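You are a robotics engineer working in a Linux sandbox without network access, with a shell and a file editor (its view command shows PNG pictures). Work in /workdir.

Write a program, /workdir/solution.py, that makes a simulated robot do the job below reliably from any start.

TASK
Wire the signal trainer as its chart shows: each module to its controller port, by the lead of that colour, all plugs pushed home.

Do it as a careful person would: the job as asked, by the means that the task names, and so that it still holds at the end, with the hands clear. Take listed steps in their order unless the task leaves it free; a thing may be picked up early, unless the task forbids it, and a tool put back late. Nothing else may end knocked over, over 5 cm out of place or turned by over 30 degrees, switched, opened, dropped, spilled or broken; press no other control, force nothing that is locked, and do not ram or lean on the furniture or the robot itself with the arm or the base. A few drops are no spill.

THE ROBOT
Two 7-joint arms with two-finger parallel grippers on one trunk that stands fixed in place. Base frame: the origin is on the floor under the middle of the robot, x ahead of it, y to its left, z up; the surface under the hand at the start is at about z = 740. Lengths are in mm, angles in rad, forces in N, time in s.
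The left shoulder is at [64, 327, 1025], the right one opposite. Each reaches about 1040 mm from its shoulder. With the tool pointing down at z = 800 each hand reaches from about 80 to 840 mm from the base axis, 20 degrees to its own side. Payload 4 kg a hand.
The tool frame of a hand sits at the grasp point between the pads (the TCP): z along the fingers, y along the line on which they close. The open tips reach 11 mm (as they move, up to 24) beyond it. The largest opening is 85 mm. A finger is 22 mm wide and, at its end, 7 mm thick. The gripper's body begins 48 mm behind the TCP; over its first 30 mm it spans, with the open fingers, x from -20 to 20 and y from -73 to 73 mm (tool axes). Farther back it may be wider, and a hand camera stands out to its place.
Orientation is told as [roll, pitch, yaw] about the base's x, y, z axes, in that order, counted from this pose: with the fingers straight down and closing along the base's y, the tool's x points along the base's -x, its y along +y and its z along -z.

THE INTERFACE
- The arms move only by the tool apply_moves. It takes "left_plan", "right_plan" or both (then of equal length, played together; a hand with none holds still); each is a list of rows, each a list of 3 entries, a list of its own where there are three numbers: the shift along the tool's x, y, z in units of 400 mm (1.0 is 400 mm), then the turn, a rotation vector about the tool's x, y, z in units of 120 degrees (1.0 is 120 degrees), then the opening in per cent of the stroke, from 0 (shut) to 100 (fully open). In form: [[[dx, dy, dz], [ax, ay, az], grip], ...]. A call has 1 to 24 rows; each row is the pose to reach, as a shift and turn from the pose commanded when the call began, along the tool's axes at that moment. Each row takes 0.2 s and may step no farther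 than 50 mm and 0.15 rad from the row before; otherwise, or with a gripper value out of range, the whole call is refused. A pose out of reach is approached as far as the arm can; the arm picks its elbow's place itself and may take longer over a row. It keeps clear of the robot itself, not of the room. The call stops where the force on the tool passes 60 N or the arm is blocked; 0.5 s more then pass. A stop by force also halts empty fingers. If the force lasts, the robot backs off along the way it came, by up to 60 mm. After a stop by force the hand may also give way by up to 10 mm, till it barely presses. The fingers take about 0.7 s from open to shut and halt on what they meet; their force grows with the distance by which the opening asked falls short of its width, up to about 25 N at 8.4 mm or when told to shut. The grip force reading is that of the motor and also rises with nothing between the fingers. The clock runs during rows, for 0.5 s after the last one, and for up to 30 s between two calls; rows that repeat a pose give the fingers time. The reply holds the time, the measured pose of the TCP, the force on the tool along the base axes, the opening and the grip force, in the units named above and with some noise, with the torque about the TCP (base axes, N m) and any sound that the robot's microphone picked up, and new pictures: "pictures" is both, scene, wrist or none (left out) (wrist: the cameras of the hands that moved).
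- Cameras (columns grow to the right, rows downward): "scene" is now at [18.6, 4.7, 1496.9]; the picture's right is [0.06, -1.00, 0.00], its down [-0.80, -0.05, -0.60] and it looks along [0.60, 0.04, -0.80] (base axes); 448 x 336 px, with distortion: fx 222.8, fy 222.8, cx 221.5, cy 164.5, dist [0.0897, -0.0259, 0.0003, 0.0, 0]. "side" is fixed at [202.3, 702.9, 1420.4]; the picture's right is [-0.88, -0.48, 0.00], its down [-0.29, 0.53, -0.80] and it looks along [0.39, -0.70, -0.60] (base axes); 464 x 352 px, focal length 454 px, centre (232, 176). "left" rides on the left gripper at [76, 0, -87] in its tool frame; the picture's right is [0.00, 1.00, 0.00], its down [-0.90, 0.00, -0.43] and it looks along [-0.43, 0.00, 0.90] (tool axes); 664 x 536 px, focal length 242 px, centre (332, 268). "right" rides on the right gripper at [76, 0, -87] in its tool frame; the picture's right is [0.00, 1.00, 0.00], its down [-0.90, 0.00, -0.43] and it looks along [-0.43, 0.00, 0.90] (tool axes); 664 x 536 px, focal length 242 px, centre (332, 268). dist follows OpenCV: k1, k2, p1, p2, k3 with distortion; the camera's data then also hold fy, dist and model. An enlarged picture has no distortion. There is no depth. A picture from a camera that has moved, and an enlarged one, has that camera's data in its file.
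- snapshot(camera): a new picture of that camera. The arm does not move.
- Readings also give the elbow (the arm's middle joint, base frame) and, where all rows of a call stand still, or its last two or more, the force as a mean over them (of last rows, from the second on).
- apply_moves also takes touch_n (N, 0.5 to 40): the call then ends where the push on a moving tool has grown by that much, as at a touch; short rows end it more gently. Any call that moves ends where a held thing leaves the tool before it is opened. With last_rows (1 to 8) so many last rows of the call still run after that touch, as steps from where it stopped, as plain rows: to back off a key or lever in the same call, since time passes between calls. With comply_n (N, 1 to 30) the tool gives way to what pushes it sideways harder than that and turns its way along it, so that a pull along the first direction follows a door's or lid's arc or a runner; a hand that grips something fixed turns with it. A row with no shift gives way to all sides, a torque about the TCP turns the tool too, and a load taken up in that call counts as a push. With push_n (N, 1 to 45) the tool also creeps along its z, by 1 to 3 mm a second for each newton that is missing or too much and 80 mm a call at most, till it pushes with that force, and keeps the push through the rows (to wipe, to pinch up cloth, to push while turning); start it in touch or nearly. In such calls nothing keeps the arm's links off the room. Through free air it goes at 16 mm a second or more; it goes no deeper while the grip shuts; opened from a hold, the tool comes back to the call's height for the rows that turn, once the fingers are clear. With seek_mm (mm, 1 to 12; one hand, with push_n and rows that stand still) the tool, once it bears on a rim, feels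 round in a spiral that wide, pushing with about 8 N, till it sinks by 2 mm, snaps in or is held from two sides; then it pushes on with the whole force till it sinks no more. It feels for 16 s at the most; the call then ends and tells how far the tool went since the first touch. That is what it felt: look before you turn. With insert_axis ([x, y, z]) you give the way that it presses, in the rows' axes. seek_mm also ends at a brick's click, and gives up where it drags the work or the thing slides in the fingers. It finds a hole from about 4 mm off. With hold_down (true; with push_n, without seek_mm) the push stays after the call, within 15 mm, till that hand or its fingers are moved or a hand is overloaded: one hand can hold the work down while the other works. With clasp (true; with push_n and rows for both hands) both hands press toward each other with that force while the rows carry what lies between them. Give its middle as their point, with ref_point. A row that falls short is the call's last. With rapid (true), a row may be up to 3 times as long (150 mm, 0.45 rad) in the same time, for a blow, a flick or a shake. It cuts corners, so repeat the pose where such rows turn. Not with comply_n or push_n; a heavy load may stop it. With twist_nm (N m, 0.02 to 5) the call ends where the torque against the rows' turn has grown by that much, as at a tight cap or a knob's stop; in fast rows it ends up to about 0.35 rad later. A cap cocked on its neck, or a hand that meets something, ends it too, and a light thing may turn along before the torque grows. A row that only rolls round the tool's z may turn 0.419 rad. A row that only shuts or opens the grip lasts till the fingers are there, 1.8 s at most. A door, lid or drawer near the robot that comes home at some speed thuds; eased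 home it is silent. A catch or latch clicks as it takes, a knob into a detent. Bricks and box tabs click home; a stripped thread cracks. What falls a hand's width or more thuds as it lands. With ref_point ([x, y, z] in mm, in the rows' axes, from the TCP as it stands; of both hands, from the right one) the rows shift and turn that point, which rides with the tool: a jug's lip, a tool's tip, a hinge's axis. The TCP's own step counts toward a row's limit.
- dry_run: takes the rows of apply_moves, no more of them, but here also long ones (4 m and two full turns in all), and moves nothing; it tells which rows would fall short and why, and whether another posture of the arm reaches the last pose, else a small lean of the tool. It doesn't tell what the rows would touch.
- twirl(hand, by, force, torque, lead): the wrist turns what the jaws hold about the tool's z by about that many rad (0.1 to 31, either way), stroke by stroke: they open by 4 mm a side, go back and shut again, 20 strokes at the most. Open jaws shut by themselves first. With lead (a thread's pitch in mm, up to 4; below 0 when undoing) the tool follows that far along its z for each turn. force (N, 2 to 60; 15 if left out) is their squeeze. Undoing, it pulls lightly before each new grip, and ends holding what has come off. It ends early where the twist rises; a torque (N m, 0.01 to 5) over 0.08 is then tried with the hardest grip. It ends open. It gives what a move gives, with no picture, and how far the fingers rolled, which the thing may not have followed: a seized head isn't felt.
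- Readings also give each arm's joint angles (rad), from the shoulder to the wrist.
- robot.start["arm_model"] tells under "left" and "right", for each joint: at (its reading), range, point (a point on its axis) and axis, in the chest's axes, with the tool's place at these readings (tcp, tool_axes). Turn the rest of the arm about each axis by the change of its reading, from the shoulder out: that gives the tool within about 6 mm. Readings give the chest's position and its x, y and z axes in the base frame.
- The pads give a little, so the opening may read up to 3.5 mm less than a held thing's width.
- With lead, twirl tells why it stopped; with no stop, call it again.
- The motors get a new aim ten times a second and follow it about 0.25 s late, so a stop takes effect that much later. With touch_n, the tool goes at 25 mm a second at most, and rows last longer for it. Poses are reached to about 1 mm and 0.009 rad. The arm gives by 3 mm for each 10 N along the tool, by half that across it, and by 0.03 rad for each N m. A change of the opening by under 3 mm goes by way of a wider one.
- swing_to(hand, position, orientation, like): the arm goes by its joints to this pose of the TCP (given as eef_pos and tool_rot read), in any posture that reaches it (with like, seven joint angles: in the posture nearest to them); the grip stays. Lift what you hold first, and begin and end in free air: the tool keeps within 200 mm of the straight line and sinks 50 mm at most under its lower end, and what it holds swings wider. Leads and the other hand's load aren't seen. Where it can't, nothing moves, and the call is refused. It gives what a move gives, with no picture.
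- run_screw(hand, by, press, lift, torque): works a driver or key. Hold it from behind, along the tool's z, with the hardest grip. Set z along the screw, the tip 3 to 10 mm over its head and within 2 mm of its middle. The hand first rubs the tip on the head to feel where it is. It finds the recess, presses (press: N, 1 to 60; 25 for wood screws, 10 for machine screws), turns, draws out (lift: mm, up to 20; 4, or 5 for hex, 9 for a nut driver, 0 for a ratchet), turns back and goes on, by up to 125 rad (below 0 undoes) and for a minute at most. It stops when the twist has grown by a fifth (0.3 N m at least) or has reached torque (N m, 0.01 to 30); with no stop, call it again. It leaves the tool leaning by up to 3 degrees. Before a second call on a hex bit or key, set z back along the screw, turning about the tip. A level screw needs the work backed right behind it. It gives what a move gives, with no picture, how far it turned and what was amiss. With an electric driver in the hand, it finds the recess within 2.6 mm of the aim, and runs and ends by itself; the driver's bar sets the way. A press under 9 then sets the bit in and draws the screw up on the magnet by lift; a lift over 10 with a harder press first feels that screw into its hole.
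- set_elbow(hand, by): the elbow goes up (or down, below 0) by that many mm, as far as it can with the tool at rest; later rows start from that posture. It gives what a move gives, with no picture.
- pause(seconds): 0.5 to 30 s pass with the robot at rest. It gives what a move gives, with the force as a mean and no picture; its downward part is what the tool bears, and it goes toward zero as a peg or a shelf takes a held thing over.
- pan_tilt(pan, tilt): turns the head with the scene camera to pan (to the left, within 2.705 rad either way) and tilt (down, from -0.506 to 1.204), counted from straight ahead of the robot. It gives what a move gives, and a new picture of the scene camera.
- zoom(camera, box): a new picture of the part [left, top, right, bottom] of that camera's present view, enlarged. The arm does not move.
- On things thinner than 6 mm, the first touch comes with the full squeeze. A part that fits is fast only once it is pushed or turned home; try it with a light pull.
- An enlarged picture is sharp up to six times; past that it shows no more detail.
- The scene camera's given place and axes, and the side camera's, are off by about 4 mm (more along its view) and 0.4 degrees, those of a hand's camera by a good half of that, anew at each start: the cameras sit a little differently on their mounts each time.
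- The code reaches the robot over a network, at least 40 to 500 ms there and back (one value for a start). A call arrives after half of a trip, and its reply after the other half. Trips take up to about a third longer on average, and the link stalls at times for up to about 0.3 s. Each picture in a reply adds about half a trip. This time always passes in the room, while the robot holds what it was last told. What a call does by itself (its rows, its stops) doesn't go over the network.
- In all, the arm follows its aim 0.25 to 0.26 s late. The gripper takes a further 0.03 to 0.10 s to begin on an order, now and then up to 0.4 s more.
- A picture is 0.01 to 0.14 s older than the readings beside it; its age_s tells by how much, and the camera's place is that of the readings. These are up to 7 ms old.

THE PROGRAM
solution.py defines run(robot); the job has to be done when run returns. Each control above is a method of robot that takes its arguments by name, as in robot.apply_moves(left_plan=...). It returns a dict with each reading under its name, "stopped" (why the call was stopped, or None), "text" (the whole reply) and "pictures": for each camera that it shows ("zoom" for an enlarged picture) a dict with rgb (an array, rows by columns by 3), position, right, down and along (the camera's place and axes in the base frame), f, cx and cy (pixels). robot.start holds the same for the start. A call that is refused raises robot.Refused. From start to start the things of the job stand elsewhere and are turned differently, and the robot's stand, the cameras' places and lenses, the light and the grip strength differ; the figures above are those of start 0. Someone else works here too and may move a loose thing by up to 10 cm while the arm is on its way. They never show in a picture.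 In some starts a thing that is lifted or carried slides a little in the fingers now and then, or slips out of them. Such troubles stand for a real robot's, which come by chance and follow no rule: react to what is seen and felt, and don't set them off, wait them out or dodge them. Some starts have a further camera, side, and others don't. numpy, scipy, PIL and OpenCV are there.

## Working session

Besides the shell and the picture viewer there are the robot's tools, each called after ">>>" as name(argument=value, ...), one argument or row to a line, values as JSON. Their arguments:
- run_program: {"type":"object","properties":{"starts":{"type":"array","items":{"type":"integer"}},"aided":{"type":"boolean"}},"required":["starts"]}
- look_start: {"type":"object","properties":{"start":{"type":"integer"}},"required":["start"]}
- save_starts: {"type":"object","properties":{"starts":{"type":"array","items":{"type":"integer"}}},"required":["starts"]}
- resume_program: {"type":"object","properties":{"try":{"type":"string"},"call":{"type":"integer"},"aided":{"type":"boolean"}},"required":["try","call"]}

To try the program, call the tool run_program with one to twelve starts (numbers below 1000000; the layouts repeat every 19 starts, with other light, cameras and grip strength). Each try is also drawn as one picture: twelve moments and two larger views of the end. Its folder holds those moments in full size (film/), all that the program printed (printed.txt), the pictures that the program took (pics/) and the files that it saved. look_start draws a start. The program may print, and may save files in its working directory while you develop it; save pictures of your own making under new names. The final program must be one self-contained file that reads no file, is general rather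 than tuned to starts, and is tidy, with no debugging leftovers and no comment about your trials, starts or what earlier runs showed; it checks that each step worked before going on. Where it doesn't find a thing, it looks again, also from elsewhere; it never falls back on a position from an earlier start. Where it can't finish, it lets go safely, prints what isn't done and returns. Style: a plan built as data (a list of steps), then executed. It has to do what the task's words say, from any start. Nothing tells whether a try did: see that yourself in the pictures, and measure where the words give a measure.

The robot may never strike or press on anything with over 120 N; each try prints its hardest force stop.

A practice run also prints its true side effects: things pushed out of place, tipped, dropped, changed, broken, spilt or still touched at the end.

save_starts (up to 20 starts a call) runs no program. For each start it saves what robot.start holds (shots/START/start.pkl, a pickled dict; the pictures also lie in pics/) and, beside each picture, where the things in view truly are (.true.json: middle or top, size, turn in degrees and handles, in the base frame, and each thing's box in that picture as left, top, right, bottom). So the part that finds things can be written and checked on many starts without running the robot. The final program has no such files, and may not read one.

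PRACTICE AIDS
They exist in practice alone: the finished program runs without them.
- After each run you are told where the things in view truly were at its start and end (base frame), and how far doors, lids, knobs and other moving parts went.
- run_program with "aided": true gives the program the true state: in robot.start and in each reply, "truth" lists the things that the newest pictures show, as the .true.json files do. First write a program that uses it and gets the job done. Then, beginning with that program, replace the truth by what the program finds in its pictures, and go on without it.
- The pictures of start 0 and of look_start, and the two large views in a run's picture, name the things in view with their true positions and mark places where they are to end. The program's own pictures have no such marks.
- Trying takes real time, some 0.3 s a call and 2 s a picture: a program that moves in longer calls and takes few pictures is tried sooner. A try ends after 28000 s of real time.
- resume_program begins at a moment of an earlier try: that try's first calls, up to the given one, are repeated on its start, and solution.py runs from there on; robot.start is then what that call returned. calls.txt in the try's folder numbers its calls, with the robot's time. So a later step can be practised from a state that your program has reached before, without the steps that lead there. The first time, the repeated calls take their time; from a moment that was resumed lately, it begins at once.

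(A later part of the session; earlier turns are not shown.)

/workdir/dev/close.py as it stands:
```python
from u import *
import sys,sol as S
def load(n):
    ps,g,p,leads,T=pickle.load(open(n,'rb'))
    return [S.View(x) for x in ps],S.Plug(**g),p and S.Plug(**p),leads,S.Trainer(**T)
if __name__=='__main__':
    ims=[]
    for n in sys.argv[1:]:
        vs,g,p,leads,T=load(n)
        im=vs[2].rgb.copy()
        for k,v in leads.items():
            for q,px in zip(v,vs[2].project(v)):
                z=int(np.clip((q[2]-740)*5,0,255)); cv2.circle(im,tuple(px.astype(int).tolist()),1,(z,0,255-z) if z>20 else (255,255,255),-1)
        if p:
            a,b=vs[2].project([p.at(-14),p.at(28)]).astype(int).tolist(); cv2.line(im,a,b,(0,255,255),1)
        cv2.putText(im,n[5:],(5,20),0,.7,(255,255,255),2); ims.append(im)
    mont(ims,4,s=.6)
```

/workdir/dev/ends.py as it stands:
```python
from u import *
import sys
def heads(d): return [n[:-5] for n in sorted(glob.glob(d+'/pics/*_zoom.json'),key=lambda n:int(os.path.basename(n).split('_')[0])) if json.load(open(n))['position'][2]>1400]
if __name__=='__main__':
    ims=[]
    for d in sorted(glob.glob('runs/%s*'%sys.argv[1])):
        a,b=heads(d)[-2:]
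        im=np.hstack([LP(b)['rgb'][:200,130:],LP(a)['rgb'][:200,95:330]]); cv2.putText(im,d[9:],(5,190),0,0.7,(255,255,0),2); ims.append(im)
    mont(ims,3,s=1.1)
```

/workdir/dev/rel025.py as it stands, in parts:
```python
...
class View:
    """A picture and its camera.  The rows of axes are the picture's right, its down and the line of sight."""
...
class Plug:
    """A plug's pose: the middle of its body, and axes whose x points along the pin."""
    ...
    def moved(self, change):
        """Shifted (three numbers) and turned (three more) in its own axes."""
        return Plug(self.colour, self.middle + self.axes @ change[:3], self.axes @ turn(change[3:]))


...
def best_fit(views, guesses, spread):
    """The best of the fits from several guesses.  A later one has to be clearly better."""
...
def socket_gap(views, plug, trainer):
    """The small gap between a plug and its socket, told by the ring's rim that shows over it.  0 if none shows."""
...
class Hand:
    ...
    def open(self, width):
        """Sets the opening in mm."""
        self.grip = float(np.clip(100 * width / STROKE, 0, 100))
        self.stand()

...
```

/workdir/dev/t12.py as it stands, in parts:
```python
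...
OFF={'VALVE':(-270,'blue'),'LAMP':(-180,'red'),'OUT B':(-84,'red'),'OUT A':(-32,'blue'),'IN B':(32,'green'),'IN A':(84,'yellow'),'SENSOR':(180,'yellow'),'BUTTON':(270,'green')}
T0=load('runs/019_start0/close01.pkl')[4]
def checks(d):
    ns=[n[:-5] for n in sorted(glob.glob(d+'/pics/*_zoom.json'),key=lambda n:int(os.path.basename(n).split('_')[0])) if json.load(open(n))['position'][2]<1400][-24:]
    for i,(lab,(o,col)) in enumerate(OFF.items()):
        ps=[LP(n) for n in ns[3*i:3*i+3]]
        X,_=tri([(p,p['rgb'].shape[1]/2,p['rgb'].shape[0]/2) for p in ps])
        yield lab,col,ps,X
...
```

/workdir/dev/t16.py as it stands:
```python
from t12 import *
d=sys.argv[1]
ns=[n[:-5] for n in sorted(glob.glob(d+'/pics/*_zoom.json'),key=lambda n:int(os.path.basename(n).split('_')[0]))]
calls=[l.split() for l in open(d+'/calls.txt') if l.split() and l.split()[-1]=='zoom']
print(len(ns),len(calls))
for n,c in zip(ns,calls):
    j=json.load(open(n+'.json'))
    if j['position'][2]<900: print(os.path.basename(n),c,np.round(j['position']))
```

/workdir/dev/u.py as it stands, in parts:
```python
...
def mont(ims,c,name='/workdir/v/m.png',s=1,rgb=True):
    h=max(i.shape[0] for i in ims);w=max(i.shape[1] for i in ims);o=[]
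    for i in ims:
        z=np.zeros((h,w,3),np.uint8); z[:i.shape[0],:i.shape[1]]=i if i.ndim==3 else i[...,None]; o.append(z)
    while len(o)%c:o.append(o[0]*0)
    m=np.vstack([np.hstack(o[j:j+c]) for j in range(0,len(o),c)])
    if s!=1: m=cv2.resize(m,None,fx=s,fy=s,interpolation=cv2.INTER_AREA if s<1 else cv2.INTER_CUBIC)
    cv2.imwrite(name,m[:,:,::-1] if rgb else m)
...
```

>>> run_program(
  starts=[136,137,138,139,140,141,142,143,144,145,146,147],
)

```text
start 136: the program ran to its end; ended at 867 s after 435 calls; force stops 0; side effects: none; picture: runs/025_start136/film.png
truly, at the start (base frame, mm): blue lead middle [320.0, 304.0, 743.0]; blue plug middle [395.0, 383.0, 746.0], turned -68.0 degrees; blue plug middle [430.0, 300.0, 746.0], turned -68.0 degrees; green lead middle [303.0, 184.0, 743.0]; green plug middle [412.0, 189.0, 746.0], turned -112.0 degrees; green plug middle [379.0, 105.0, 746.0], turned -112.0 degrees; red lead middle [269.0, -95.0, 744.0]; red plug middle [329.0, -3.0, 746.0], turned -55.0 degrees; red plug middle [379.0, -77.0, 747.0], turned -58.0 degrees; yellow lead middle [362.0, -102.0, 743.0]; yellow plug middle [463.0, -58.0, 746.0], turned -91.0 degrees; yellow plug middle [462.0, -148.0, 746.0], turned -89.0 degrees
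truly, at the end (base frame, mm): blue lead middle [410.0, -79.0, 773.0]; blue plug middle [488.0, 38.0, 785.0], turned -90.0 degrees; blue plug middle [488.0, -200.0, 785.0], turned -90.0 degrees; green lead middle [412.0, 221.0, 766.0]; green plug middle [488.0, 340.0, 785.0], turned -90.0 degrees; green plug middle [488.0, 102.0, 785.0], turned -90.0 degrees; red lead middle [391.0, -63.0, 763.0]; red plug middle [488.0, -14.0, 785.0], turned -90.0 degrees; red plug middle [488.0, -110.0, 785.0], turned -90.0 degrees; yellow lead middle [392.0, 196.0, 770.0]; yellow plug middle [488.0, 154.0, 785.0], turned 90.0 degrees; yellow plug middle [488.0, 250.0, 785.0], turned -90.0 degrees; folded orange t-shirt middle [424.0, 678.0, 769.0], turned -89.0 degrees; turret middle [500.0, -600.0, 775.0], turned -90.0 degrees; folded orange t-shirt middle [431.0, 681.0, 749.0], turned -91.0 degrees; elbow housing middle [600.0, -597.0, 785.0], turned -90.0 degrees
all leads are connected and all plugs are home

start 137: the program ran to its end; ended at 955 s after 439 calls; force stops 0; side effects: none; picture: runs/025_start137/film.png
truly, at the start (base frame, mm): blue lead middle [412.0, 167.0, 743.0]; blue plug middle [517.0, 200.0, 746.0], turned -97.0 degrees; blue plug middle [505.0, 110.0, 746.0], turned -97.0 degrees; green lead middle [462.0, 8.0, 744.0]; green plug middle [569.0, 33.0, 746.0], turned -101.0 degrees; green plug middle [552.0, -55.0, 746.0], turned -101.0 degrees; red lead middle [450.0, -36.0, 743.0]; red plug middle [557.0, -12.0, 746.0], turned -101.0 degrees; red plug middle [539.0, -100.0, 746.0], turned -102.0 degrees; yellow lead middle [449.0, -185.0, 743.0]; yellow plug middle [558.0, -202.0, 746.0], turned -123.0 degrees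; yellow plug middle [509.0, -277.0, 746.0], turned -123.0 degrees
truly, at the end (base frame, mm): blue lead middle [559.0, -131.0, 772.0]; blue plug middle [638.0, -12.0, 785.0], turned -90.0 degrees; blue plug middle [638.0, -250.0, 785.0], turned -91.0 degrees; green lead middle [562.0, 175.0, 779.0]; green plug middle [638.0, 52.0, 785.0], turned -90.0 degrees; green plug middle [638.0, 290.0, 785.0], turned 90.0 degrees; red lead middle [541.0, -112.0, 763.0]; red plug middle [638.0, -64.0, 785.0], turned -90.0 degrees; red plug middle [638.0, -160.0, 785.0], turned -90.0 degrees; yellow lead middle [542.0, 148.0, 772.0]; yellow plug middle [638.0, 104.0, 785.0], turned 90.0 degrees; yellow plug middle [638.0, 200.0, 785.0], turned -90.0 degrees; folded orange t-shirt middle [573.0, 628.0, 769.0], turned -89.0 degrees; folded orange t-shirt middle [580.0, 631.0, 749.0], turned -91.0 degrees; turret middle [650.0, -650.0, 775.0], turned -90.0 degrees
all leads are connected and all plugs are home

start 138: the program ran to its end; ended at 887 s after 439 calls; force stops 0; side effects: none; picture: runs/025_start138/film.png
truly, at the start (base frame, mm): blue lead middle [342.0, 272.0, 743.0]; blue plug middle [408.0, 360.0, 746.0], turned -61.0 degrees; blue plug middle [451.0, 281.0, 746.0], turned -61.0 degrees; green lead middle [323.0, 128.0, 743.0]; green plug middle [419.0, 182.0, 746.0], turned -85.0 degrees; green plug middle [427.0, 93.0, 746.0], turned -85.0 degrees; red lead middle [256.0, 34.0, 743.0]; red plug middle [365.0, 47.0, 746.0], turned -107.0 degrees; red plug middle [338.0, -39.0, 746.0], turned -107.0 degrees; yellow lead middle [343.0, -229.0, 743.0]; yellow plug middle [445.0, -188.0, 746.0], turned -92.0 degrees; yellow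 plug middle [442.0, -278.0, 746.0], turned -92.0 degrees
truly, at the end (base frame, mm): blue lead middle [412.0, -78.0, 781.0]; blue plug middle [488.0, -200.0, 785.0], turned -90.0 degrees; blue plug middle [488.0, 38.0, 785.0], turned 90.0 degrees; green lead middle [412.0, 222.0, 765.0]; green plug middle [488.0, 340.0, 785.0], turned -90.0 degrees; green plug middle [488.0, 102.0, 785.0], turned -91.0 degrees; red lead middle [391.0, -62.0, 766.0]; red plug middle [488.0, -14.0, 785.0], turned -90.0 degrees; red plug middle [488.0, -110.0, 785.0], turned -90.0 degrees; yellow lead middle [392.0, 197.0, 771.0]; yellow plug middle [488.0, 154.0, 784.0], turned 92.0 degrees; yellow plug middle [488.0, 250.0, 785.0], turned -90.0 degrees; folded orange t-shirt middle [423.0, 678.0, 769.0], turned -89.0 degrees; turret middle [500.0, -600.0, 775.0], turned -90.0 degrees; folded orange t-shirt middle [430.0, 681.0, 749.0], turned -91.0 degrees; elbow housing middle [600.0, -597.0, 785.0], turned -90.0 degrees
all leads are connected and all plugs are home

start 139: the program ran to its end; ended at 805 s after 408 calls; force stops 0; side effects: none; picture: runs/025_start139/film.png
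truly, at the start (base frame, mm): blue lead middle [450.0, 246.0, 743.0]; blue plug middle [521.0, 330.0, 746.0], turned -64.0 degrees; blue plug middle [560.0, 249.0, 746.0], turned -64.0 degrees; green lead middle [403.0, 60.0, 743.0]; green plug middle [497.0, 117.0, 746.0], turned -83.0 degrees; green plug middle [508.0, 28.0, 746.0], turned -83.0 degrees; red lead middle [430.0, -79.0, 743.0]; red plug middle [524.0, -23.0, 746.0], turned -83.0 degrees; red plug middle [535.0, -112.0, 746.0], turned -83.0 degrees; yellow lead middle [492.0, -189.0, 743.0]; yellow plug middle [601.0, -204.0, 746.0], turned -122.0 degrees; yellow plug middle [553.0, -280.0, 746.0], turned -122.0 degrees
truly, at the end (base frame, mm): blue lead middle [559.0, -130.0, 773.0]; blue plug middle [638.0, -12.0, 785.0], turned -90.0 degrees; blue plug middle [638.0, -250.0, 785.0], turned -90.0 degrees; green lead middle [561.0, 171.0, 766.0]; green plug middle [638.0, 290.0, 785.0], turned -90.0 degrees; green plug middle [638.0, 52.0, 785.0], turned -90.0 degrees; red lead middle [541.0, -112.0, 763.0]; red plug middle [638.0, -64.0, 785.0], turned -90.0 degrees; red plug middle [638.0, -160.0, 785.0], turned -90.0 degrees; yellow lead middle [542.0, 152.0, 763.0]; yellow plug middle [638.0, 200.0, 785.0], turned -90.0 degrees; yellow plug middle [638.0, 104.0, 785.0], turned -90.0 degrees; folded orange t-shirt middle [574.0, 628.0, 769.0], turned -89.0 degrees; folded orange t-shirt middle [581.0, 631.0, 749.0], turned -91.0 degrees; turret middle [650.0, -650.0, 775.0], turned -90.0 degrees
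all leads are connected and all plugs are home

start 140: the program ran to its end; ended at 1003 s after 461 calls; force stops 0; side effects: none; picture: runs/025_start140/film.png
truly, at the start (base frame, mm): blue lead middle [407.0, 256.0, 743.0]; blue plug middle [514.0, 237.0, 746.0], turned -125.0 degrees; blue plug middle [463.0, 162.0, 746.0], turned -125.0 degrees; green lead middle [413.0, 8.0, 743.0]; green plug middle [506.0, 54.0, 746.0], turned -81.0 degrees; green plug middle [520.0, -35.0, 746.0], turned -81.0 degrees; red lead middle [349.0, -125.0, 743.0]; red plug middle [422.0, -43.0, 746.0], turned -66.0 degrees; red plug middle [459.0, -125.0, 746.0], turned -66.0 degrees; yellow lead middle [328.0, -238.0, 743.0]; yellow plug middle [426.0, -189.0, 746.0], turned -88.0 degrees; yellow plug middle [430.0, -279.0, 746.0], turned -88.0 degrees
truly, at the end (base frame, mm): blue lead middle [510.0, -181.0, 772.0]; blue plug middle [588.0, -62.0, 785.0], turned -90.0 degrees; blue plug middle [588.0, -300.0, 785.0], turned -90.0 degrees; green lead middle [512.0, 124.0, 767.0]; green plug middle [588.0, 240.0, 785.0], turned -89.0 degrees; green plug middle [588.0, 2.0, 785.0], turned -90.0 degrees; red lead middle [491.0, -161.0, 763.0]; red plug middle [588.0, -114.0, 785.0], turned -90.0 degrees; red plug middle [588.0, -210.0, 785.0], turned -90.0 degrees; yellow lead middle [492.0, 97.0, 771.0]; yellow plug middle [588.0, 54.0, 785.0], turned 91.0 degrees; yellow plug middle [588.0, 150.0, 785.0], turned -90.0 degrees; folded orange t-shirt middle [523.0, 578.0, 769.0], turned -89.0 degrees; folded orange t-shirt middle [530.0, 581.0, 749.0], turned -91.0 degrees; turret middle [600.0, -700.0, 775.0], turned -90.0 degrees
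all leads are connected and all plugs are home

start 141: the program ran to its end; ended at 1020 s after 455 calls; force stops 0; side effects: none; picture: runs/025_start141/film.png
truly, at the start (base frame, mm): blue lead middle [353.0, 314.0, 743.0]; blue plug middle [461.0, 294.0, 746.0], turned -125.0 degrees; blue plug middle [410.0, 220.0, 746.0], turned -125.0 degrees; green lead middle [393.0, -34.0, 744.0]; green plug middle [478.0, 30.0, 746.0], turned -74.0 degrees; green plug middle [503.0, -57.0, 746.0], turned -74.0 degrees; red lead middle [321.0, 5.0, 743.0]; red plug middle [427.0, -21.0, 746.0], turned -128.0 degrees; red plug middle [372.0, -92.0, 746.0], turned -128.0 degrees; yellow lead middle [337.0, -175.0, 743.0]; yellow plug middle [442.0, -144.0, 746.0], turned -98.0 degrees; yellow plug middle [431.0, -233.0, 746.0], turned -98.0 degrees
truly, at the end (base frame, mm): blue lead middle [462.0, -135.0, 783.0]; blue plug middle [538.0, -250.0, 785.0], turned 90.0 degrees; blue plug middle [538.0, -12.0, 785.0], turned -89.0 degrees; green lead middle [463.0, 174.0, 763.0]; green plug middle [538.0, 290.0, 785.0], turned -89.0 degrees; green plug middle [538.0, 52.0, 785.0], turned -90.0 degrees; red lead middle [441.0, -112.0, 764.0]; red plug middle [538.0, -64.0, 785.0], turned -90.0 degrees; red plug middle [538.0, -160.0, 785.0], turned -90.0 degrees; yellow lead middle [442.0, 147.0, 771.0]; yellow plug middle [538.0, 104.0, 784.0], turned 92.0 degrees; yellow plug middle [538.0, 200.0, 785.0], turned -90.0 degrees; folded orange t-shirt middle [473.0, 628.0, 769.0], turned -89.0 degrees; folded orange t-shirt middle [480.0, 631.0, 749.0], turned -91.0 degrees; turret middle [550.0, -650.0, 775.0], turned -90.0 degrees;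 elbow housing middle [650.0, -647.0, 785.0], turned -90.0 degrees
all leads are connected and all plugs are home

start 142: the program ran to its end; ended at 821 s after 426 calls; force stops 0; side effects: none; picture: runs/025_start142/film.png
truly, at the start (base frame, mm): blue lead middle [447.0, 246.0, 743.0]; blue plug middle [503.0, 341.0, 746.0], turned -55.0 degrees; blue plug middle [555.0, 267.0, 746.0], turned -55.0 degrees; green lead middle [437.0, 120.0, 743.0]; green plug middle [508.0, 204.0, 746.0], turned -64.0 degrees; green plug middle [547.0, 123.0, 746.0], turned -64.0 degrees; red lead middle [391.0, -19.0, 743.0]; red plug middle [475.0, 52.0, 746.0], turned -74.0 degrees; red plug middle [500.0, -35.0, 746.0], turned -74.0 degrees; yellow lead middle [452.0, -142.0, 743.0]; yellow plug middle [544.0, -82.0, 746.0], turned -81.0 degrees; yellow plug middle [559.0, -170.0, 746.0], turned -81.0 degrees
truly, at the end (base frame, mm): blue lead middle [559.0, -79.0, 773.0]; blue plug middle [638.0, 38.0, 785.0], turned -90.0 degrees; blue plug middle [638.0, -200.0, 785.0], turned -90.0 degrees; green lead middle [561.0, 221.0, 766.0]; green plug middle [638.0, 340.0, 785.0], turned -90.0 degrees; green plug middle [638.0, 102.0, 785.0], turned -90.0 degrees; red lead middle [541.0, -62.0, 763.0]; red plug middle [638.0, -14.0, 785.0], turned -90.0 degrees; red plug middle [638.0, -110.0, 785.0], turned -90.0 degrees; yellow lead middle [542.0, 199.0, 772.0]; yellow plug middle [638.0, 154.0, 785.0], turned 89.0 degrees; yellow plug middle [638.0, 250.0, 785.0], turned -90.0 degrees; folded orange t-shirt middle [574.0, 678.0, 769.0], turned -89.0 degrees; folded orange t-shirt middle [581.0, 681.0, 749.0], turned -91.0 degrees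; turret middle [650.0, -600.0, 775.0], turned -90.0 degrees
all leads are connected and all plugs are home

start 143: the program ran to its end; ended at 876 s after 436 calls; force stops 0; side effects: none; picture: runs/025_start143/film.png
truly, at the start (base frame, mm): blue lead middle [354.0, 353.0, 743.0]; blue plug middle [453.0, 400.0, 746.0], turned -88.0 degrees; blue plug middle [456.0, 310.0, 746.0], turned -88.0 degrees; green lead middle [386.0, 103.0, 743.0]; green plug middle [471.0, 173.0, 746.0], turned -75.0 degrees; green plug middle [495.0, 86.0, 746.0], turned -75.0 degrees; red lead middle [381.0, -56.0, 743.0]; red plug middle [475.0, 2.0, 746.0], turned -82.0 degrees; red plug middle [487.0, -87.0, 746.0], turned -82.0 degrees; yellow lead middle [415.0, -154.0, 743.0]; yellow plug middle [523.0, -137.0, 746.0], turned -105.0 degrees; yellow plug middle [500.0, -224.0, 746.0], turned -105.0 degrees
truly, at the end (base frame, mm): blue lead middle [512.0, -84.0, 782.0]; blue plug middle [588.0, -200.0, 785.0], turned 90.0 degrees; blue plug middle [588.0, 38.0, 785.0], turned -90.0 degrees; green lead middle [511.0, 221.0, 767.0]; green plug middle [588.0, 340.0, 785.0], turned -90.0 degrees; green plug middle [588.0, 102.0, 785.0], turned -91.0 degrees; red lead middle [491.0, -62.0, 764.0]; red plug middle [588.0, -14.0, 785.0], turned -90.0 degrees; red plug middle [588.0, -110.0, 785.0], turned -90.0 degrees; yellow lead middle [491.0, 203.0, 763.0]; yellow plug middle [588.0, 250.0, 785.0], turned -90.0 degrees; yellow plug middle [588.0, 154.0, 785.0], turned -90.0 degrees; folded orange t-shirt middle [523.0, 678.0, 769.0], turned -89.0 degrees; folded orange t-shirt middle [530.0, 681.0, 749.0], turned -91.0 degrees; turret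 middle [600.0, -600.0, 775.0], turned -90.0 degrees; dial ring middle [600.0, -700.0, 745.0], turned -90.0 degrees
all leads are connected and all plugs are home

start 144: the program ran to its end; ended at 990 s after 418 calls; force stops 0; side effects: none; picture: runs/025_start144/film.png
truly, at the start (base frame, mm): blue lead middle [476.0, 288.0, 743.0]; blue plug middle [559.0, 359.0, 746.0], turned -74.0 degrees; blue plug middle [584.0, 272.0, 746.0], turned -74.0 degrees; green lead middle [490.0, 102.0, 743.0]; green plug middle [586.0, 154.0, 746.0], turned -86.0 degrees; green plug middle [593.0, 64.0, 746.0], turned -86.0 degrees; red lead middle [491.0, -75.0, 743.0]; red plug middle [578.0, -15.0, 746.0], turned -74.0 degrees; red plug middle [602.0, -102.0, 746.0], turned -74.0 degrees; yellow lead middle [380.0, -155.0, 743.0]; yellow plug middle [485.0, -122.0, 746.0], turned -97.0 degrees; yellow plug middle [474.0, -212.0, 746.0], turned -97.0 degrees
truly, at the end (base frame, mm): blue lead middle [560.0, -80.0, 772.0]; blue plug middle [638.0, 38.0, 785.0], turned -90.0 degrees; blue plug middle [638.0, -200.0, 785.0], turned -90.0 degrees; green lead middle [561.0, 221.0, 767.0]; green plug middle [638.0, 340.0, 785.0], turned -90.0 degrees; green plug middle [638.0, 102.0, 785.0], turned -90.0 degrees; red lead middle [542.0, -53.0, 763.0]; red plug middle [638.0, -14.0, 785.0], turned -90.0 degrees; red plug middle [638.0, -110.0, 785.0], turned -90.0 degrees; yellow lead middle [541.0, 202.0, 763.0]; yellow plug middle [638.0, 250.0, 785.0], turned -90.0 degrees; yellow plug middle [638.0, 154.0, 785.0], turned -90.0 degrees; folded orange t-shirt middle [574.0, 678.0, 769.0], turned -89.0 degrees; folded orange t-shirt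 middle [581.0, 681.0, 749.0], turned -91.0 degrees; turret middle [650.0, -600.0, 775.0], turned -90.0 degrees
all leads are connected and all plugs are home

start 145: the program ran to its end; ended at 920 s after 466 calls; force stops 0; side effects: none; picture: runs/025_start145/film.png
truly, at the start (base frame, mm): blue lead middle [314.0, 435.0, 743.0]; blue plug middle [423.0, 446.0, 746.0], turned -109.0 degrees; blue plug middle [394.0, 360.0, 746.0], turned -109.0 degrees; green lead middle [314.0, 188.0, 743.0]; green plug middle [416.0, 227.0, 746.0], turned -93.0 degrees; green plug middle [412.0, 137.0, 746.0], turned -93.0 degrees; red lead middle [291.0, -34.0, 743.0]; red plug middle [365.0, 41.0, 746.0], turned -64.0 degrees; red plug middle [405.0, -40.0, 746.0], turned -64.0 degrees; yellow lead middle [250.0, -169.0, 743.0]; yellow plug middle [312.0, -79.0, 746.0], turned -59.0 degrees; yellow plug middle [359.0, -155.0, 746.0], turned -59.0 degrees; folded orange t-shirt middle [423.0, 728.0, 769.0], turned -89.0 degrees; folded orange t-shirt middle [430.0, 731.0, 749.0], turned -91.0 degrees
truly, at the end (base frame, mm): blue lead middle [410.0, -29.0, 772.0]; blue plug middle [488.0, 88.0, 785.0], turned -90.0 degrees; blue plug middle [488.0, -150.0, 785.0], turned -90.0 degrees; green lead middle [411.0, 272.0, 766.0]; green plug middle [488.0, 390.0, 785.0], turned -90.0 degrees; green plug middle [488.0, 152.0, 785.0], turned -91.0 degrees; red lead middle [391.0, -3.0, 763.0]; red plug middle [488.0, 36.0, 785.0], turned -90.0 degrees; red plug middle [488.0, -60.0, 785.0], turned -90.0 degrees; yellow lead middle [392.0, 247.0, 771.0]; yellow plug middle [488.0, 204.0, 785.0], turned 91.0 degrees; yellow plug middle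 [488.0, 300.0, 785.0], turned -90.0 degrees; turret middle [500.0, -550.0, 775.0], turned -90.0 degrees; folded orange t-shirt middle [423.0, 728.0, 769.0], turned -89.0 degrees; dial ring middle [500.0, -650.0, 745.0], turned -90.0 degrees; elbow housing middle [600.0, -547.0, 785.0], turned -90.0 degrees
all leads are connected and all plugs are home

start 146: the program ran to its end; ended at 946 s after 428 calls; force stops 0; side effects: none; picture: runs/025_start146/film.png
truly, at the start (base frame, mm): blue lead middle [437.0, 273.0, 743.0]; blue plug middle [516.0, 349.0, 746.0], turned -70.0 degrees; blue plug middle [546.0, 265.0, 746.0], turned -70.0 degrees; green lead middle [376.0, 31.0, 743.0]; green plug middle [473.0, 81.0, 746.0], turned -87.0 degrees; green plug middle [478.0, -9.0, 746.0], turned -87.0 degrees; red lead middle [339.0, -4.0, 744.0]; red plug middle [441.0, 38.0, 746.0], turned -92.0 degrees; red plug middle [438.0, -53.0, 746.0], turned -92.0 degrees; yellow lead middle [407.0, -99.0, 743.0]; yellow plug middle [519.0, -115.0, 746.0], turned -126.0 degrees; yellow plug middle [466.0, -188.0, 746.0], turned -126.0 degrees
truly, at the end (base frame, mm): blue lead middle [509.0, -80.0, 772.0]; blue plug middle [588.0, 38.0, 785.0], turned -89.0 degrees; blue plug middle [588.0, -200.0, 785.0], turned -90.0 degrees; green lead middle [513.0, 222.0, 763.0]; green plug middle [588.0, 340.0, 785.0], turned -90.0 degrees; green plug middle [588.0, 102.0, 785.0], turned -91.0 degrees; red lead middle [491.0, -61.0, 763.0]; red plug middle [588.0, -14.0, 785.0], turned -90.0 degrees; red plug middle [588.0, -110.0, 785.0], turned -90.0 degrees; yellow lead middle [493.0, 201.0, 772.0]; yellow plug middle [588.0, 154.0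, 784.0], turned 92.0 degrees; yellow plug middle [588.0, 250.0, 785.0], turned -90.0 degrees; folded orange t-shirt middle [524.0, 678.0, 769.0], turned -89.0 degrees; folded orange t-shirt middle [531.0, 681.0, 749.0], turned -91.0 degrees; turret middle [600.0, -600.0, 775.0], turned -90.0 degrees; dial ring middle [600.0, -700.0, 745.0], turned -90.0 degrees
all leads are connected and all plugs are home

start 147: the program ran to its end; ended at 1432 s after 638 calls; force stops 0; side effects: none; picture: runs/025_start147/film.png
truly, at the start (base frame, mm): blue lead middle [387.0, 283.0, 743.0]; blue plug middle [493.0, 311.0, 746.0], turned -100.0 degrees; blue plug middle [478.0, 222.0, 746.0], turned -100.0 degrees; green lead middle [370.0, 55.0, 743.0]; green plug middle [479.0, 66.0, 746.0], turned -109.0 degrees; green plug middle [451.0, -20.0, 746.0], turned -109.0 degrees; red lead middle [330.0, -101.0, 743.0]; red plug middle [440.0, -97.0, 746.0], turned -112.0 degrees; red plug middle [406.0, -180.0, 746.0], turned -112.0 degrees; yellow lead middle [394.0, -310.0, 743.0]; yellow plug middle [481.0, -243.0, 746.0], turned -77.0 degrees; yellow plug middle [502.0, -331.0, 746.0], turned -77.0 degrees
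truly, at the end (base frame, mm): blue lead middle [459.0, -180.0, 773.0]; blue plug middle [538.0, -62.0, 785.0], turned -89.0 degrees; blue plug middle [538.0, -300.0, 785.0], turned -90.0 degrees; green lead middle [461.0, 121.0, 766.0]; green plug middle [538.0, 240.0, 785.0], turned -90.0 degrees; green plug middle [538.0, 2.0, 785.0], turned -90.0 degrees; red lead middle [441.0, -162.0, 763.0]; red plug middle [538.0, -114.0, 785.0], turned -90.0 degrees; red plug middle [538.0, -210.0, 785.0], turned -90.0 degrees; yellow lead middle [441.0, 104.0, 762.0]; yellow plug middle [538.0, 150.0, 785.0], turned -90.0 degrees; yellow plug middle [538.0, 54.0, 785.0], turned -90.0 degrees; folded orange t-shirt middle [473.0, 578.0, 769.0], turned -89.0 degrees; folded orange t-shirt middle [480.0, 581.0, 749.0], turned -91.0 degrees; turret middle [550.0, -700.0, 775.0], turned -90.0 degrees; elbow housing middle [650.0, -697.0, 785.0], turned -90.0 degrees
trouble, connect the red lead at LAMP and OUT B: the plug did not snap in
all leads are connected and all plugs are home
```

```bash
cd /workdir && cmp solution.py dev/rel025.py && cmp solution.py runs/025_start147/solution.py && echo "solution.py is the tested build"; grep -nE "DEBUG|TRUTH|SAVE\(|open\(['\"]|pickle|/workdir" solution.py; for d in runs/025_*; do echo -n "$d "; tac $d/calls.txt | awk 'BEGIN{z=0;run=0} /zoom/{z++; if(run>12 && z<=26) rp=rp" repush@"z; run=0; if(z>27) exit} /apply_moves/{run++} END{print rp}'; done; ./py dev/t16.py runs/025_start147; ./py dev/ends.py 025
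```

```text
solution.py is the tested build
runs/025_start136 
runs/025_start137 
runs/025_start138 
runs/025_start139 
runs/025_start140 
runs/025_start141 
runs/025_start142 
runs/025_start143 
runs/025_start144 
runs/025_start145  repush@12
runs/025_start146 
runs/025_start147  repush@6 repush@23 repush@26
102 102
087_zoom ['69', '152.2', 's', 'zoom'] [ 410. -111.  876.]
134_zoom ['108', '238.2', 's', 'zoom'] [ 410. -208.  875.]
220_zoom ['184', '412.2', 's', 'zoom'] [ 410. -208.  874.]
265_zoom ['226', '502.0', 's', 'zoom'] [411.   4. 874.]
303_zoom ['261', '584.7', 's', 'zoom'] [412. 240. 872.]
352_zoom ['307', '715.2', 's', 'zoom'] [410. 152. 877.]
394_zoom ['347', '808.0', 's', 'zoom'] [410.  55. 871.]
442_zoom ['392', '946.0', 's', 'zoom'] [412. -62. 872.]
484_zoom ['432', '1037.1', 's', 'zoom'] [ 409. -298.  874.]
```

View /workdir/v/m.png

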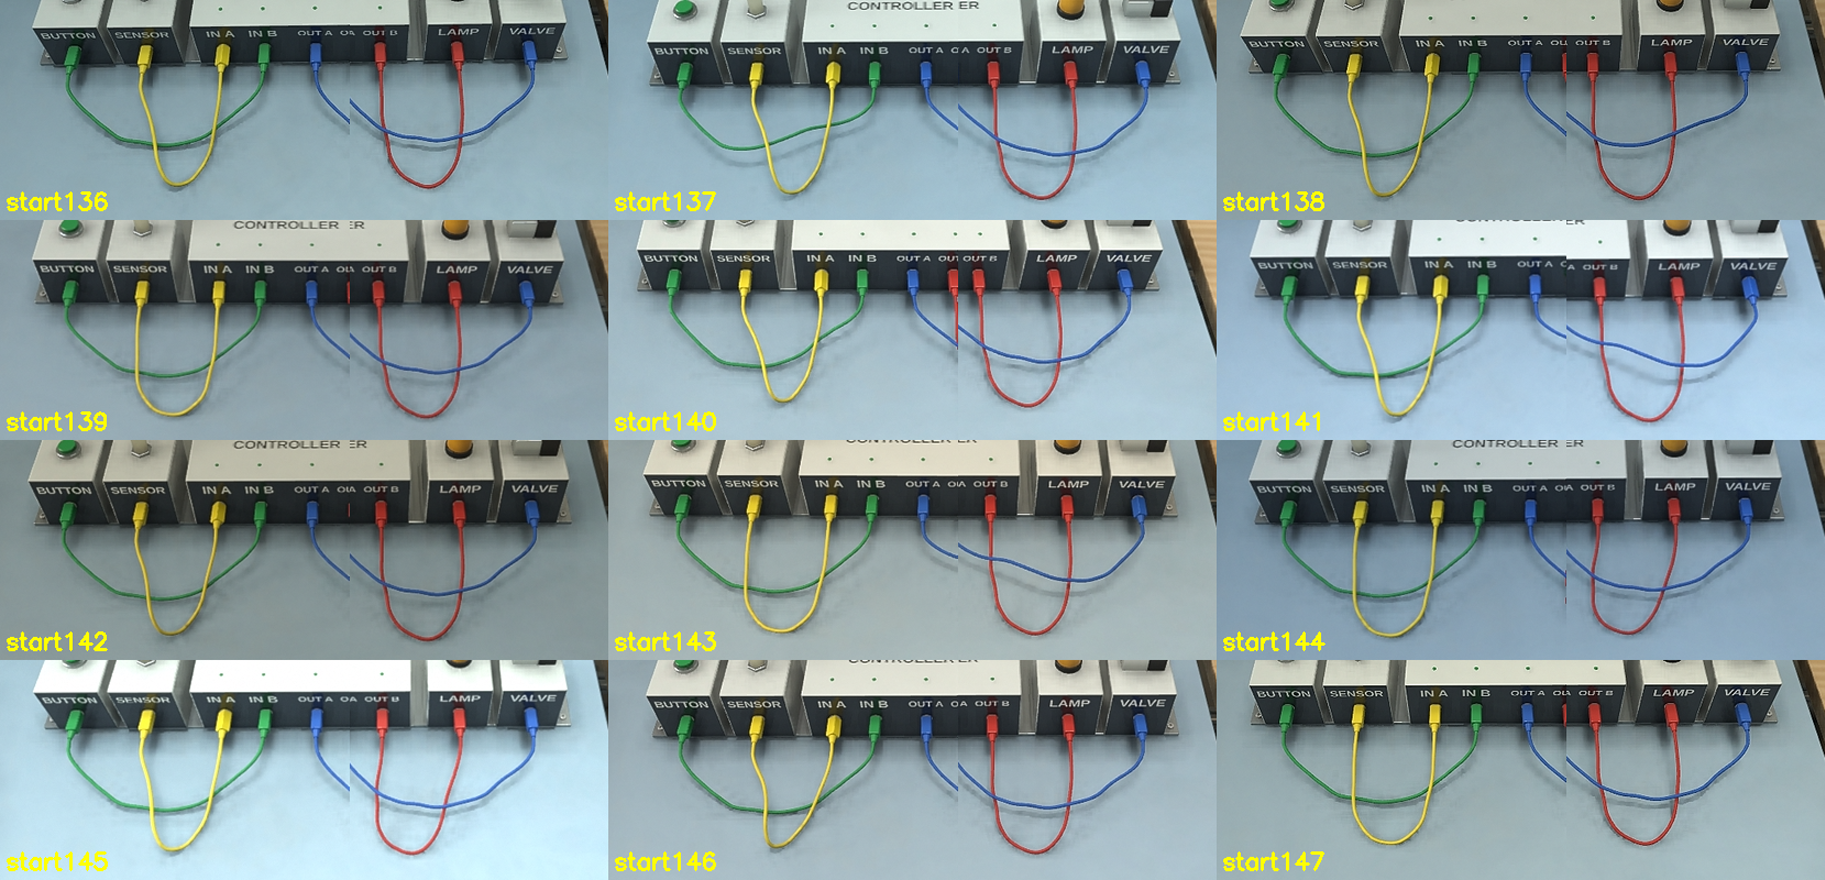

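View /workdir/runs/025_start147/film.png

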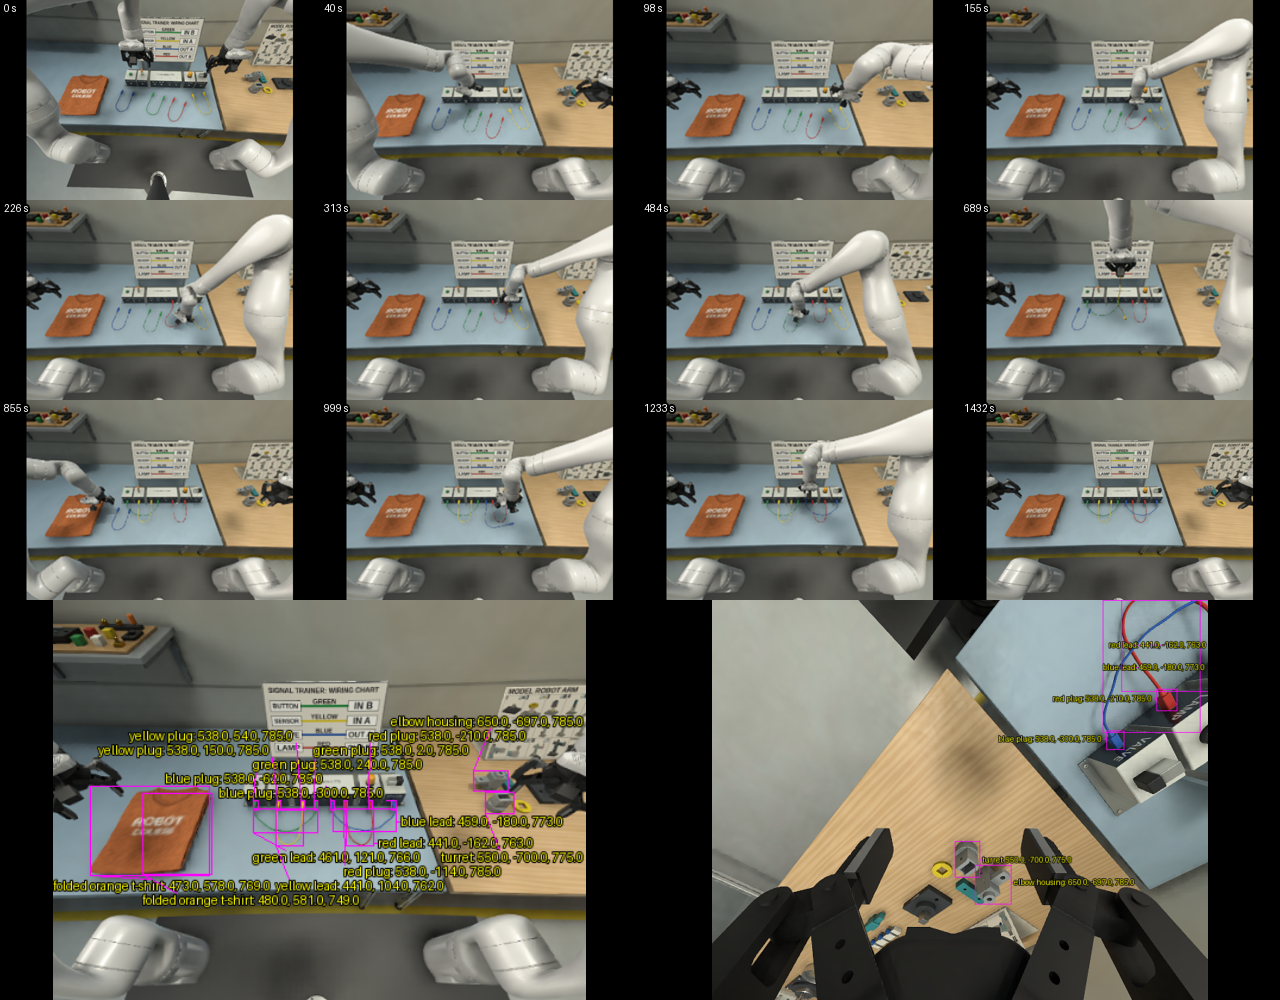

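```bash
cd /workdir && cat > dev/t17.py <<'E'
from t12 import *
ims=[]
def add(x,t):
    im=LP(x)['rgb'].copy(); cv2.putText(im,t,(5,30),0,1,(255,255,0),2); ims.append(im)
add('runs/025_start147/pics/134_zoom','147 LAMP first go'); add('runs/025_start147/pics/220_zoom','147 LAMP second go')
S.DEBUG=lambda *a:None
for d,last in (('runs/025_start147',432),('runs/025_start145',None)):
    ns=[n[:-5] for n in sorted(glob.glob(d+'/pics/*_zoom.json'),key=lambda n:int(os.path.basename(n).split('_')[0]))]
    z=[json.load(open(n+'.json'))['position'][2] for n in ns]
    k=max(i for i,h in enumerate(z) if h<900)
    cs=[n for n,h in zip(ns[k+1:],z[k+1:]) if h<1400]
    groups=[cs[i:i+3] for i in range(0,len(cs),3)]; out=[]
    for g in groups:
        ps=[LP(n) for n in g]; X,_=tri([(p,p['rgb'].shape[1]/2,p['rgb'].shape[0]/2) for p in ps]); out.append((g,ps,X))
    y0=out[0][2][1]+270
    prev=None
    for g,ps,X in out:
        lab=min(OFF,key=lambda l:abs(OFF[l][0]-(X[1]-y0)))
        vs=[S.View(p) for p in ps]; home=S.Plug(OFF[lab][1],X,np.eye(3))
        pl,sh=S.best_fit(vs,[home.moved(np.array([-o,0,0,r,0,0])) for o in (0,7) for r in (0,0.8)],[5,1.5,1.5,0.5,0.04,0.04])
        gap=S.socket_gap(vs,pl,T0); print(d[5:],lab,round(gap,1),round(sh,2))
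        if prev and prev[0]==lab and len(ims)<10:
            add(prev[1],f'{d[-3:]} {lab} before {prev[2]:.1f}'); add(g[2],f'{d[-3:]} {lab} after {gap:.1f}')
        prev=(lab,g[2],gap)
mont(ims,4,s=.6)
E
./py dev/t17.py; sed -n 109,160p runs/025_start147/calls.txt | awk '{printf "%s:%s%s ", $1,$2,($4=="apply_moves"?"":"("$4")")}'
```

```text
025_start147 VALVE -0.2 0.87
025_start147 LAMP 0.4 0.88
025_start147 LAMP -0.3 0.9
025_start147 OUT B -0.5 0.92
025_start147 OUT A -0.1 0.89
025_start147 OUT A -0.4 0.88
025_start147 IN B -0.3 0.97
025_start147 IN A -0.3 0.89
025_start147 SENSOR -0.4 0.91
025_start147 BUTTON 0.0 0.94
025_start147 OUT A -0.3 0.88
025_start147 OUT A -0.2 0.89
025_start145 VALVE -0.5 0.83
025_start145 LAMP -0.2 0.87
025_start145 OUT B -0.3 0.85
025_start145 OUT A -0.9 0.92
025_start145 IN B -0.2 0.93
025_start145 IN A 0.8 0.88
025_start145 IN A -0.5 0.89
025_start145 SENSOR 0.0 0.85
025_start145 BUTTON -0.3 0.88
109:240.5 110:241.8 111:244.9 112:247.6 113:250.3 114:252.7 115:254.4 116:256.1 117:257.8 118:259.5 119:261.2 120:262.9 121:264.6 122:266.4 123:268.1 124:269.8 125:272.0 126:273.8 127:275.5 128:277.3 129:278.9 130:280.9 131:282.9 132:284.6 133:286.3 134:288.1 135:289.8 136:291.5 137:293.2 138:294.9 139:297.0 140:298.9 141:300.7 142:302.5 143:304.0 144:305.9 145:307.9 146:309.7 147:311.4 148:312.9 149:318.6 150:320.7 151:322.6 152:324.8 153:331.9 154:337.6 155:338.8 156:340.4 157:341.8 158:343.9 159:349.9 160:355.9(swing_to) 
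```

View /workdir/v/m.png

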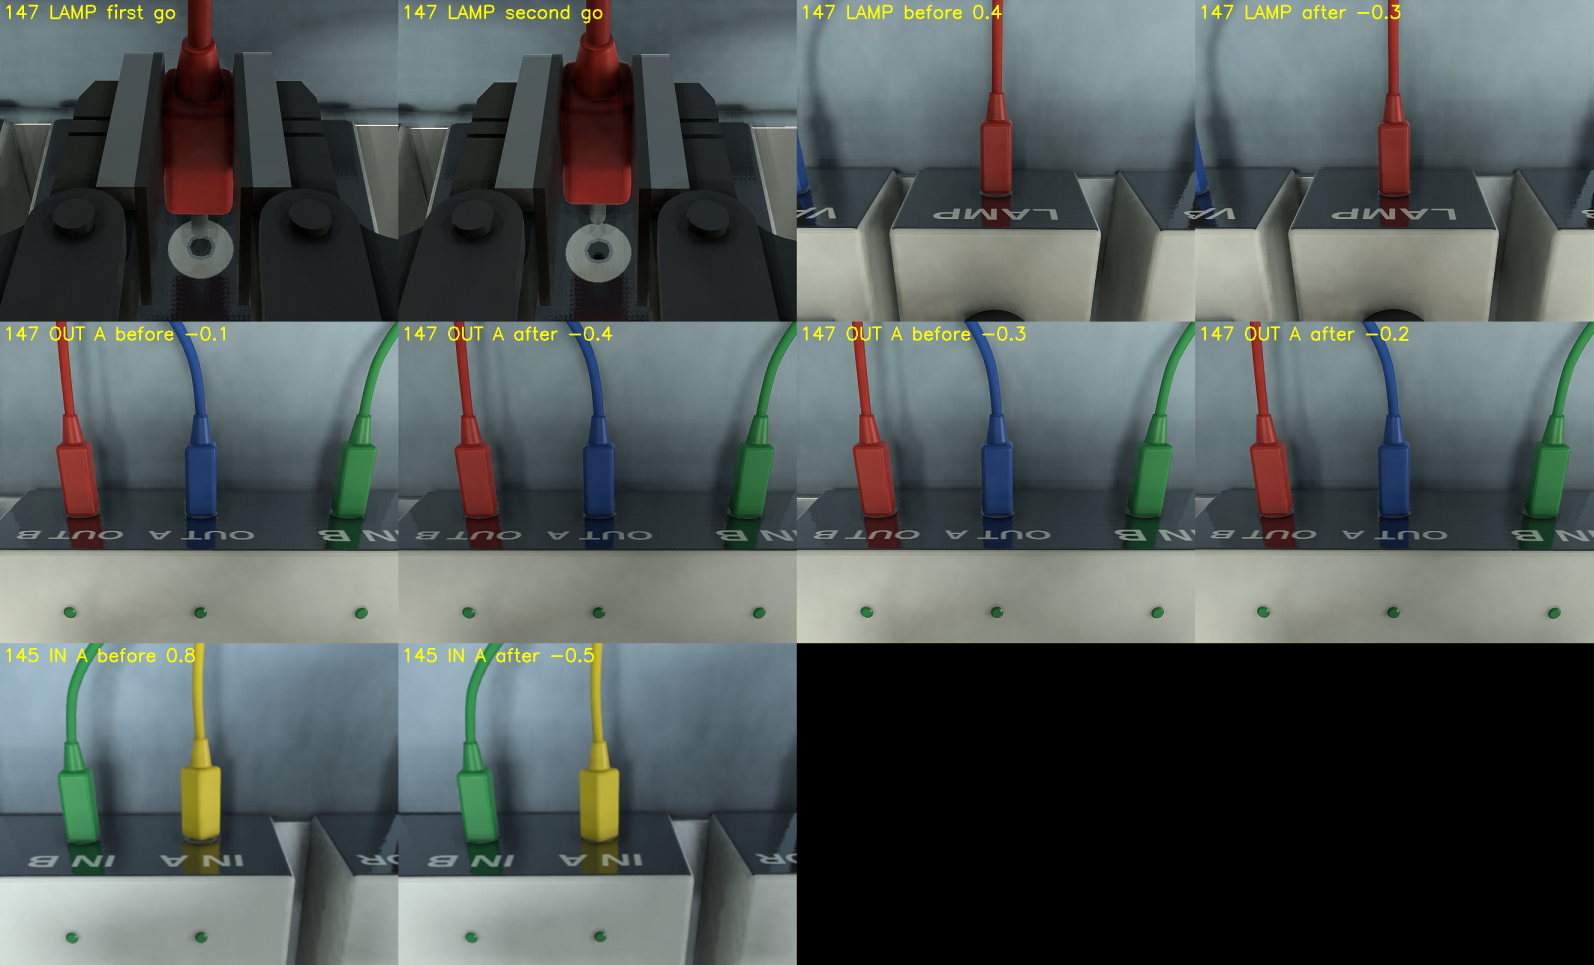

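```bash
cd /workdir && cat > dev/t18.py <<'E'
from t12 import *
def go(d):
    cv2.setNumThreads(1); S.DEBUG=lambda *a:None
    ns=[n[:-5] for n in sorted(glob.glob(d+'/pics/*_zoom.json'),key=lambda n:int(os.path.basename(n).split('_')[0]))]
    z=[json.load(open(n+'.json'))['position'][2] for n in ns]
    k=max(i for i,h in enumerate(z) if h<900)
    cs=[n for n,h in zip(ns[k+1:],z[k+1:]) if h<1400]
    res=[]; y0=None
    for i in range(0,len(cs),3):
        ps=[LP(n) for n in cs[i:i+3]]; X,_=tri([(p,p['rgb'].shape[1]/2,p['rgb'].shape[0]/2) for p in ps])
        y0=X[1]+270 if y0 is None else y0
        lab=min(OFF,key=lambda l:abs(OFF[l][0]-(X[1]-y0)))
        vs=[S.View(p) for p in ps]; home=S.Plug(OFF[lab][1],X,np.eye(3))
        pl,sh=S.best_fit(vs,[home.moved(np.array([-o,0,0,r,0,0])) for o in (0,7) for r in (0,0.8)],[5,1.5,1.5,0.5,0.04,0.04])
        res.append(f'{lab}:{(X-pl.middle)[0]:.1f}/{S.socket_gap(vs,pl,T0):.1f}')
    return d[5:]+' '+'  '.join(res)
if __name__=='__main__':
    with Pool(4) as P: print('\n'.join(P.map(go,sorted(glob.glob('runs/025_*')))))
E
time ./py dev/t18.py; grep -h "# check" runs/019_*/log.txt runs/021_*/log.txt | sed 's/.*\[ *\([-0-9.]*\) .*/\1/' | sort -n | awk '{a[NR]=$1} END{print NR, a[1], a[int(NR*.1)], a[int(NR/2)], a[int(NR*.9)], a[NR]}'
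```

```text
025_start136 VALVE:-0.4/-0.4  LAMP:-1.2/-0.6  OUT B:-0.7/-0.6  OUT A:-0.9/-0.7  IN B:-0.4/-0.4  IN A:-1.3/-0.7  SENSOR:-0.1/0.0  BUTTON:0.1/-0.3
025_start137 VALVE:0.0/-0.2  LAMP:-0.9/-0.3  OUT B:-0.2/-0.3  OUT A:-0.6/-0.2  IN B:-0.2/-0.2  IN A:-0.4/-0.5  SENSOR:-0.8/-0.5  BUTTON:-0.3/0.0
025_start138 VALVE:-0.7/-0.2  LAMP:-0.3/-0.3  OUT B:-1.0/-0.5  OUT A:-0.5/-0.1  IN B:0.3/-0.1  IN A:-0.2/0.0  SENSOR:-0.3/-0.4  BUTTON:-0.3/-0.2
025_start139 VALVE:-0.1/-0.4  LAMP:-0.6/-0.2  OUT B:-1.0/-0.1  OUT A:-0.8/-0.4  IN B:-0.4/-0.2  IN A:-0.4/-0.9  SENSOR:0.4/-0.9  BUTTON:-0.4/-0.4
025_start140 VALVE:-0.1/-0.1  LAMP:-1.3/-0.3  OUT B:-0.8/-0.2  OUT A:-0.6/0.1  IN B:-0.8/-0.1  IN A:-0.5/0.0  SENSOR:-0.1/-0.1  BUTTON:-0.8/0.0
025_start141 VALVE:-1.0/-0.6  LAMP:-1.0/-0.6  OUT B:-1.0/-1.0  OUT A:-0.6/-0.6  IN B:-0.4/-0.5  IN A:-0.7/-0.2  SENSOR:-0.2/-0.8  BUTTON:-1.1/-0.5
025_start142 VALVE:0.3/-0.4  LAMP:-0.4/-0.1  OUT B:-0.5/-0.3  OUT A:-0.5/-0.2  IN B:0.1/-0.1  IN A:-0.5/-0.3  SENSOR:0.3/-0.3  BUTTON:0.3/0.0
025_start143 VALVE:-0.9/-0.1  LAMP:-1.0/-0.5  OUT B:-1.1/-0.5  OUT A:-0.7/-0.2  IN B:-0.5/0.0  IN A:-1.3/-0.5  SENSOR:-1.0/-0.5  BUTTON:-1.1/-0.2
025_start144 VALVE:-0.7/0.0  LAMP:0.1/-0.1  OUT B:0.1/-0.2  OUT A:-0.1/0.0  IN B:-1.2/-0.2  IN A:0.8/-0.3  SENSOR:-0.5/-0.2  BUTTON:-0.3/-0.4
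025_start145 VALVE:0.1/-0.5  LAMP:0.3/-0.2  OUT B:0.3/-0.3  OUT A:-1.2/-0.9  IN B:-0.9/-0.2  IN A:0.5/0.8  IN A:-0.4/-0.5  SENSOR:-0.5/0.0  BUTTON:-0.3/-0.3
025_start146 VALVE:-0.8/-0.3  LAMP:-1.2/-0.4  OUT B:-1.0/-0.4  OUT A:-0.2/0.0  IN B:0.0/-0.1  IN A:-0.8/-0.2  SENSOR:-0.3/-0.2  BUTTON:0.3/-0.4
025_start147 VALVE:0.5/-0.2  LAMP:1.6/0.4  LAMP:0.8/-0.3  OUT B:0.8/-0.5  OUT A:1.9/-0.1  OUT A:1.6/-0.4  IN B:0.6/-0.3  IN A:0.3/-0.3  SENSOR:0.1/-0.4  BUTTON:1.8/0.0  OUT A:1.1/-0.3  OUT A:2.1/-0.2
115 -8.39 -4.06 -0.1 0.67 1.12
real	3m21.314s
user	6m20.884s
sys	0m2.740s
```

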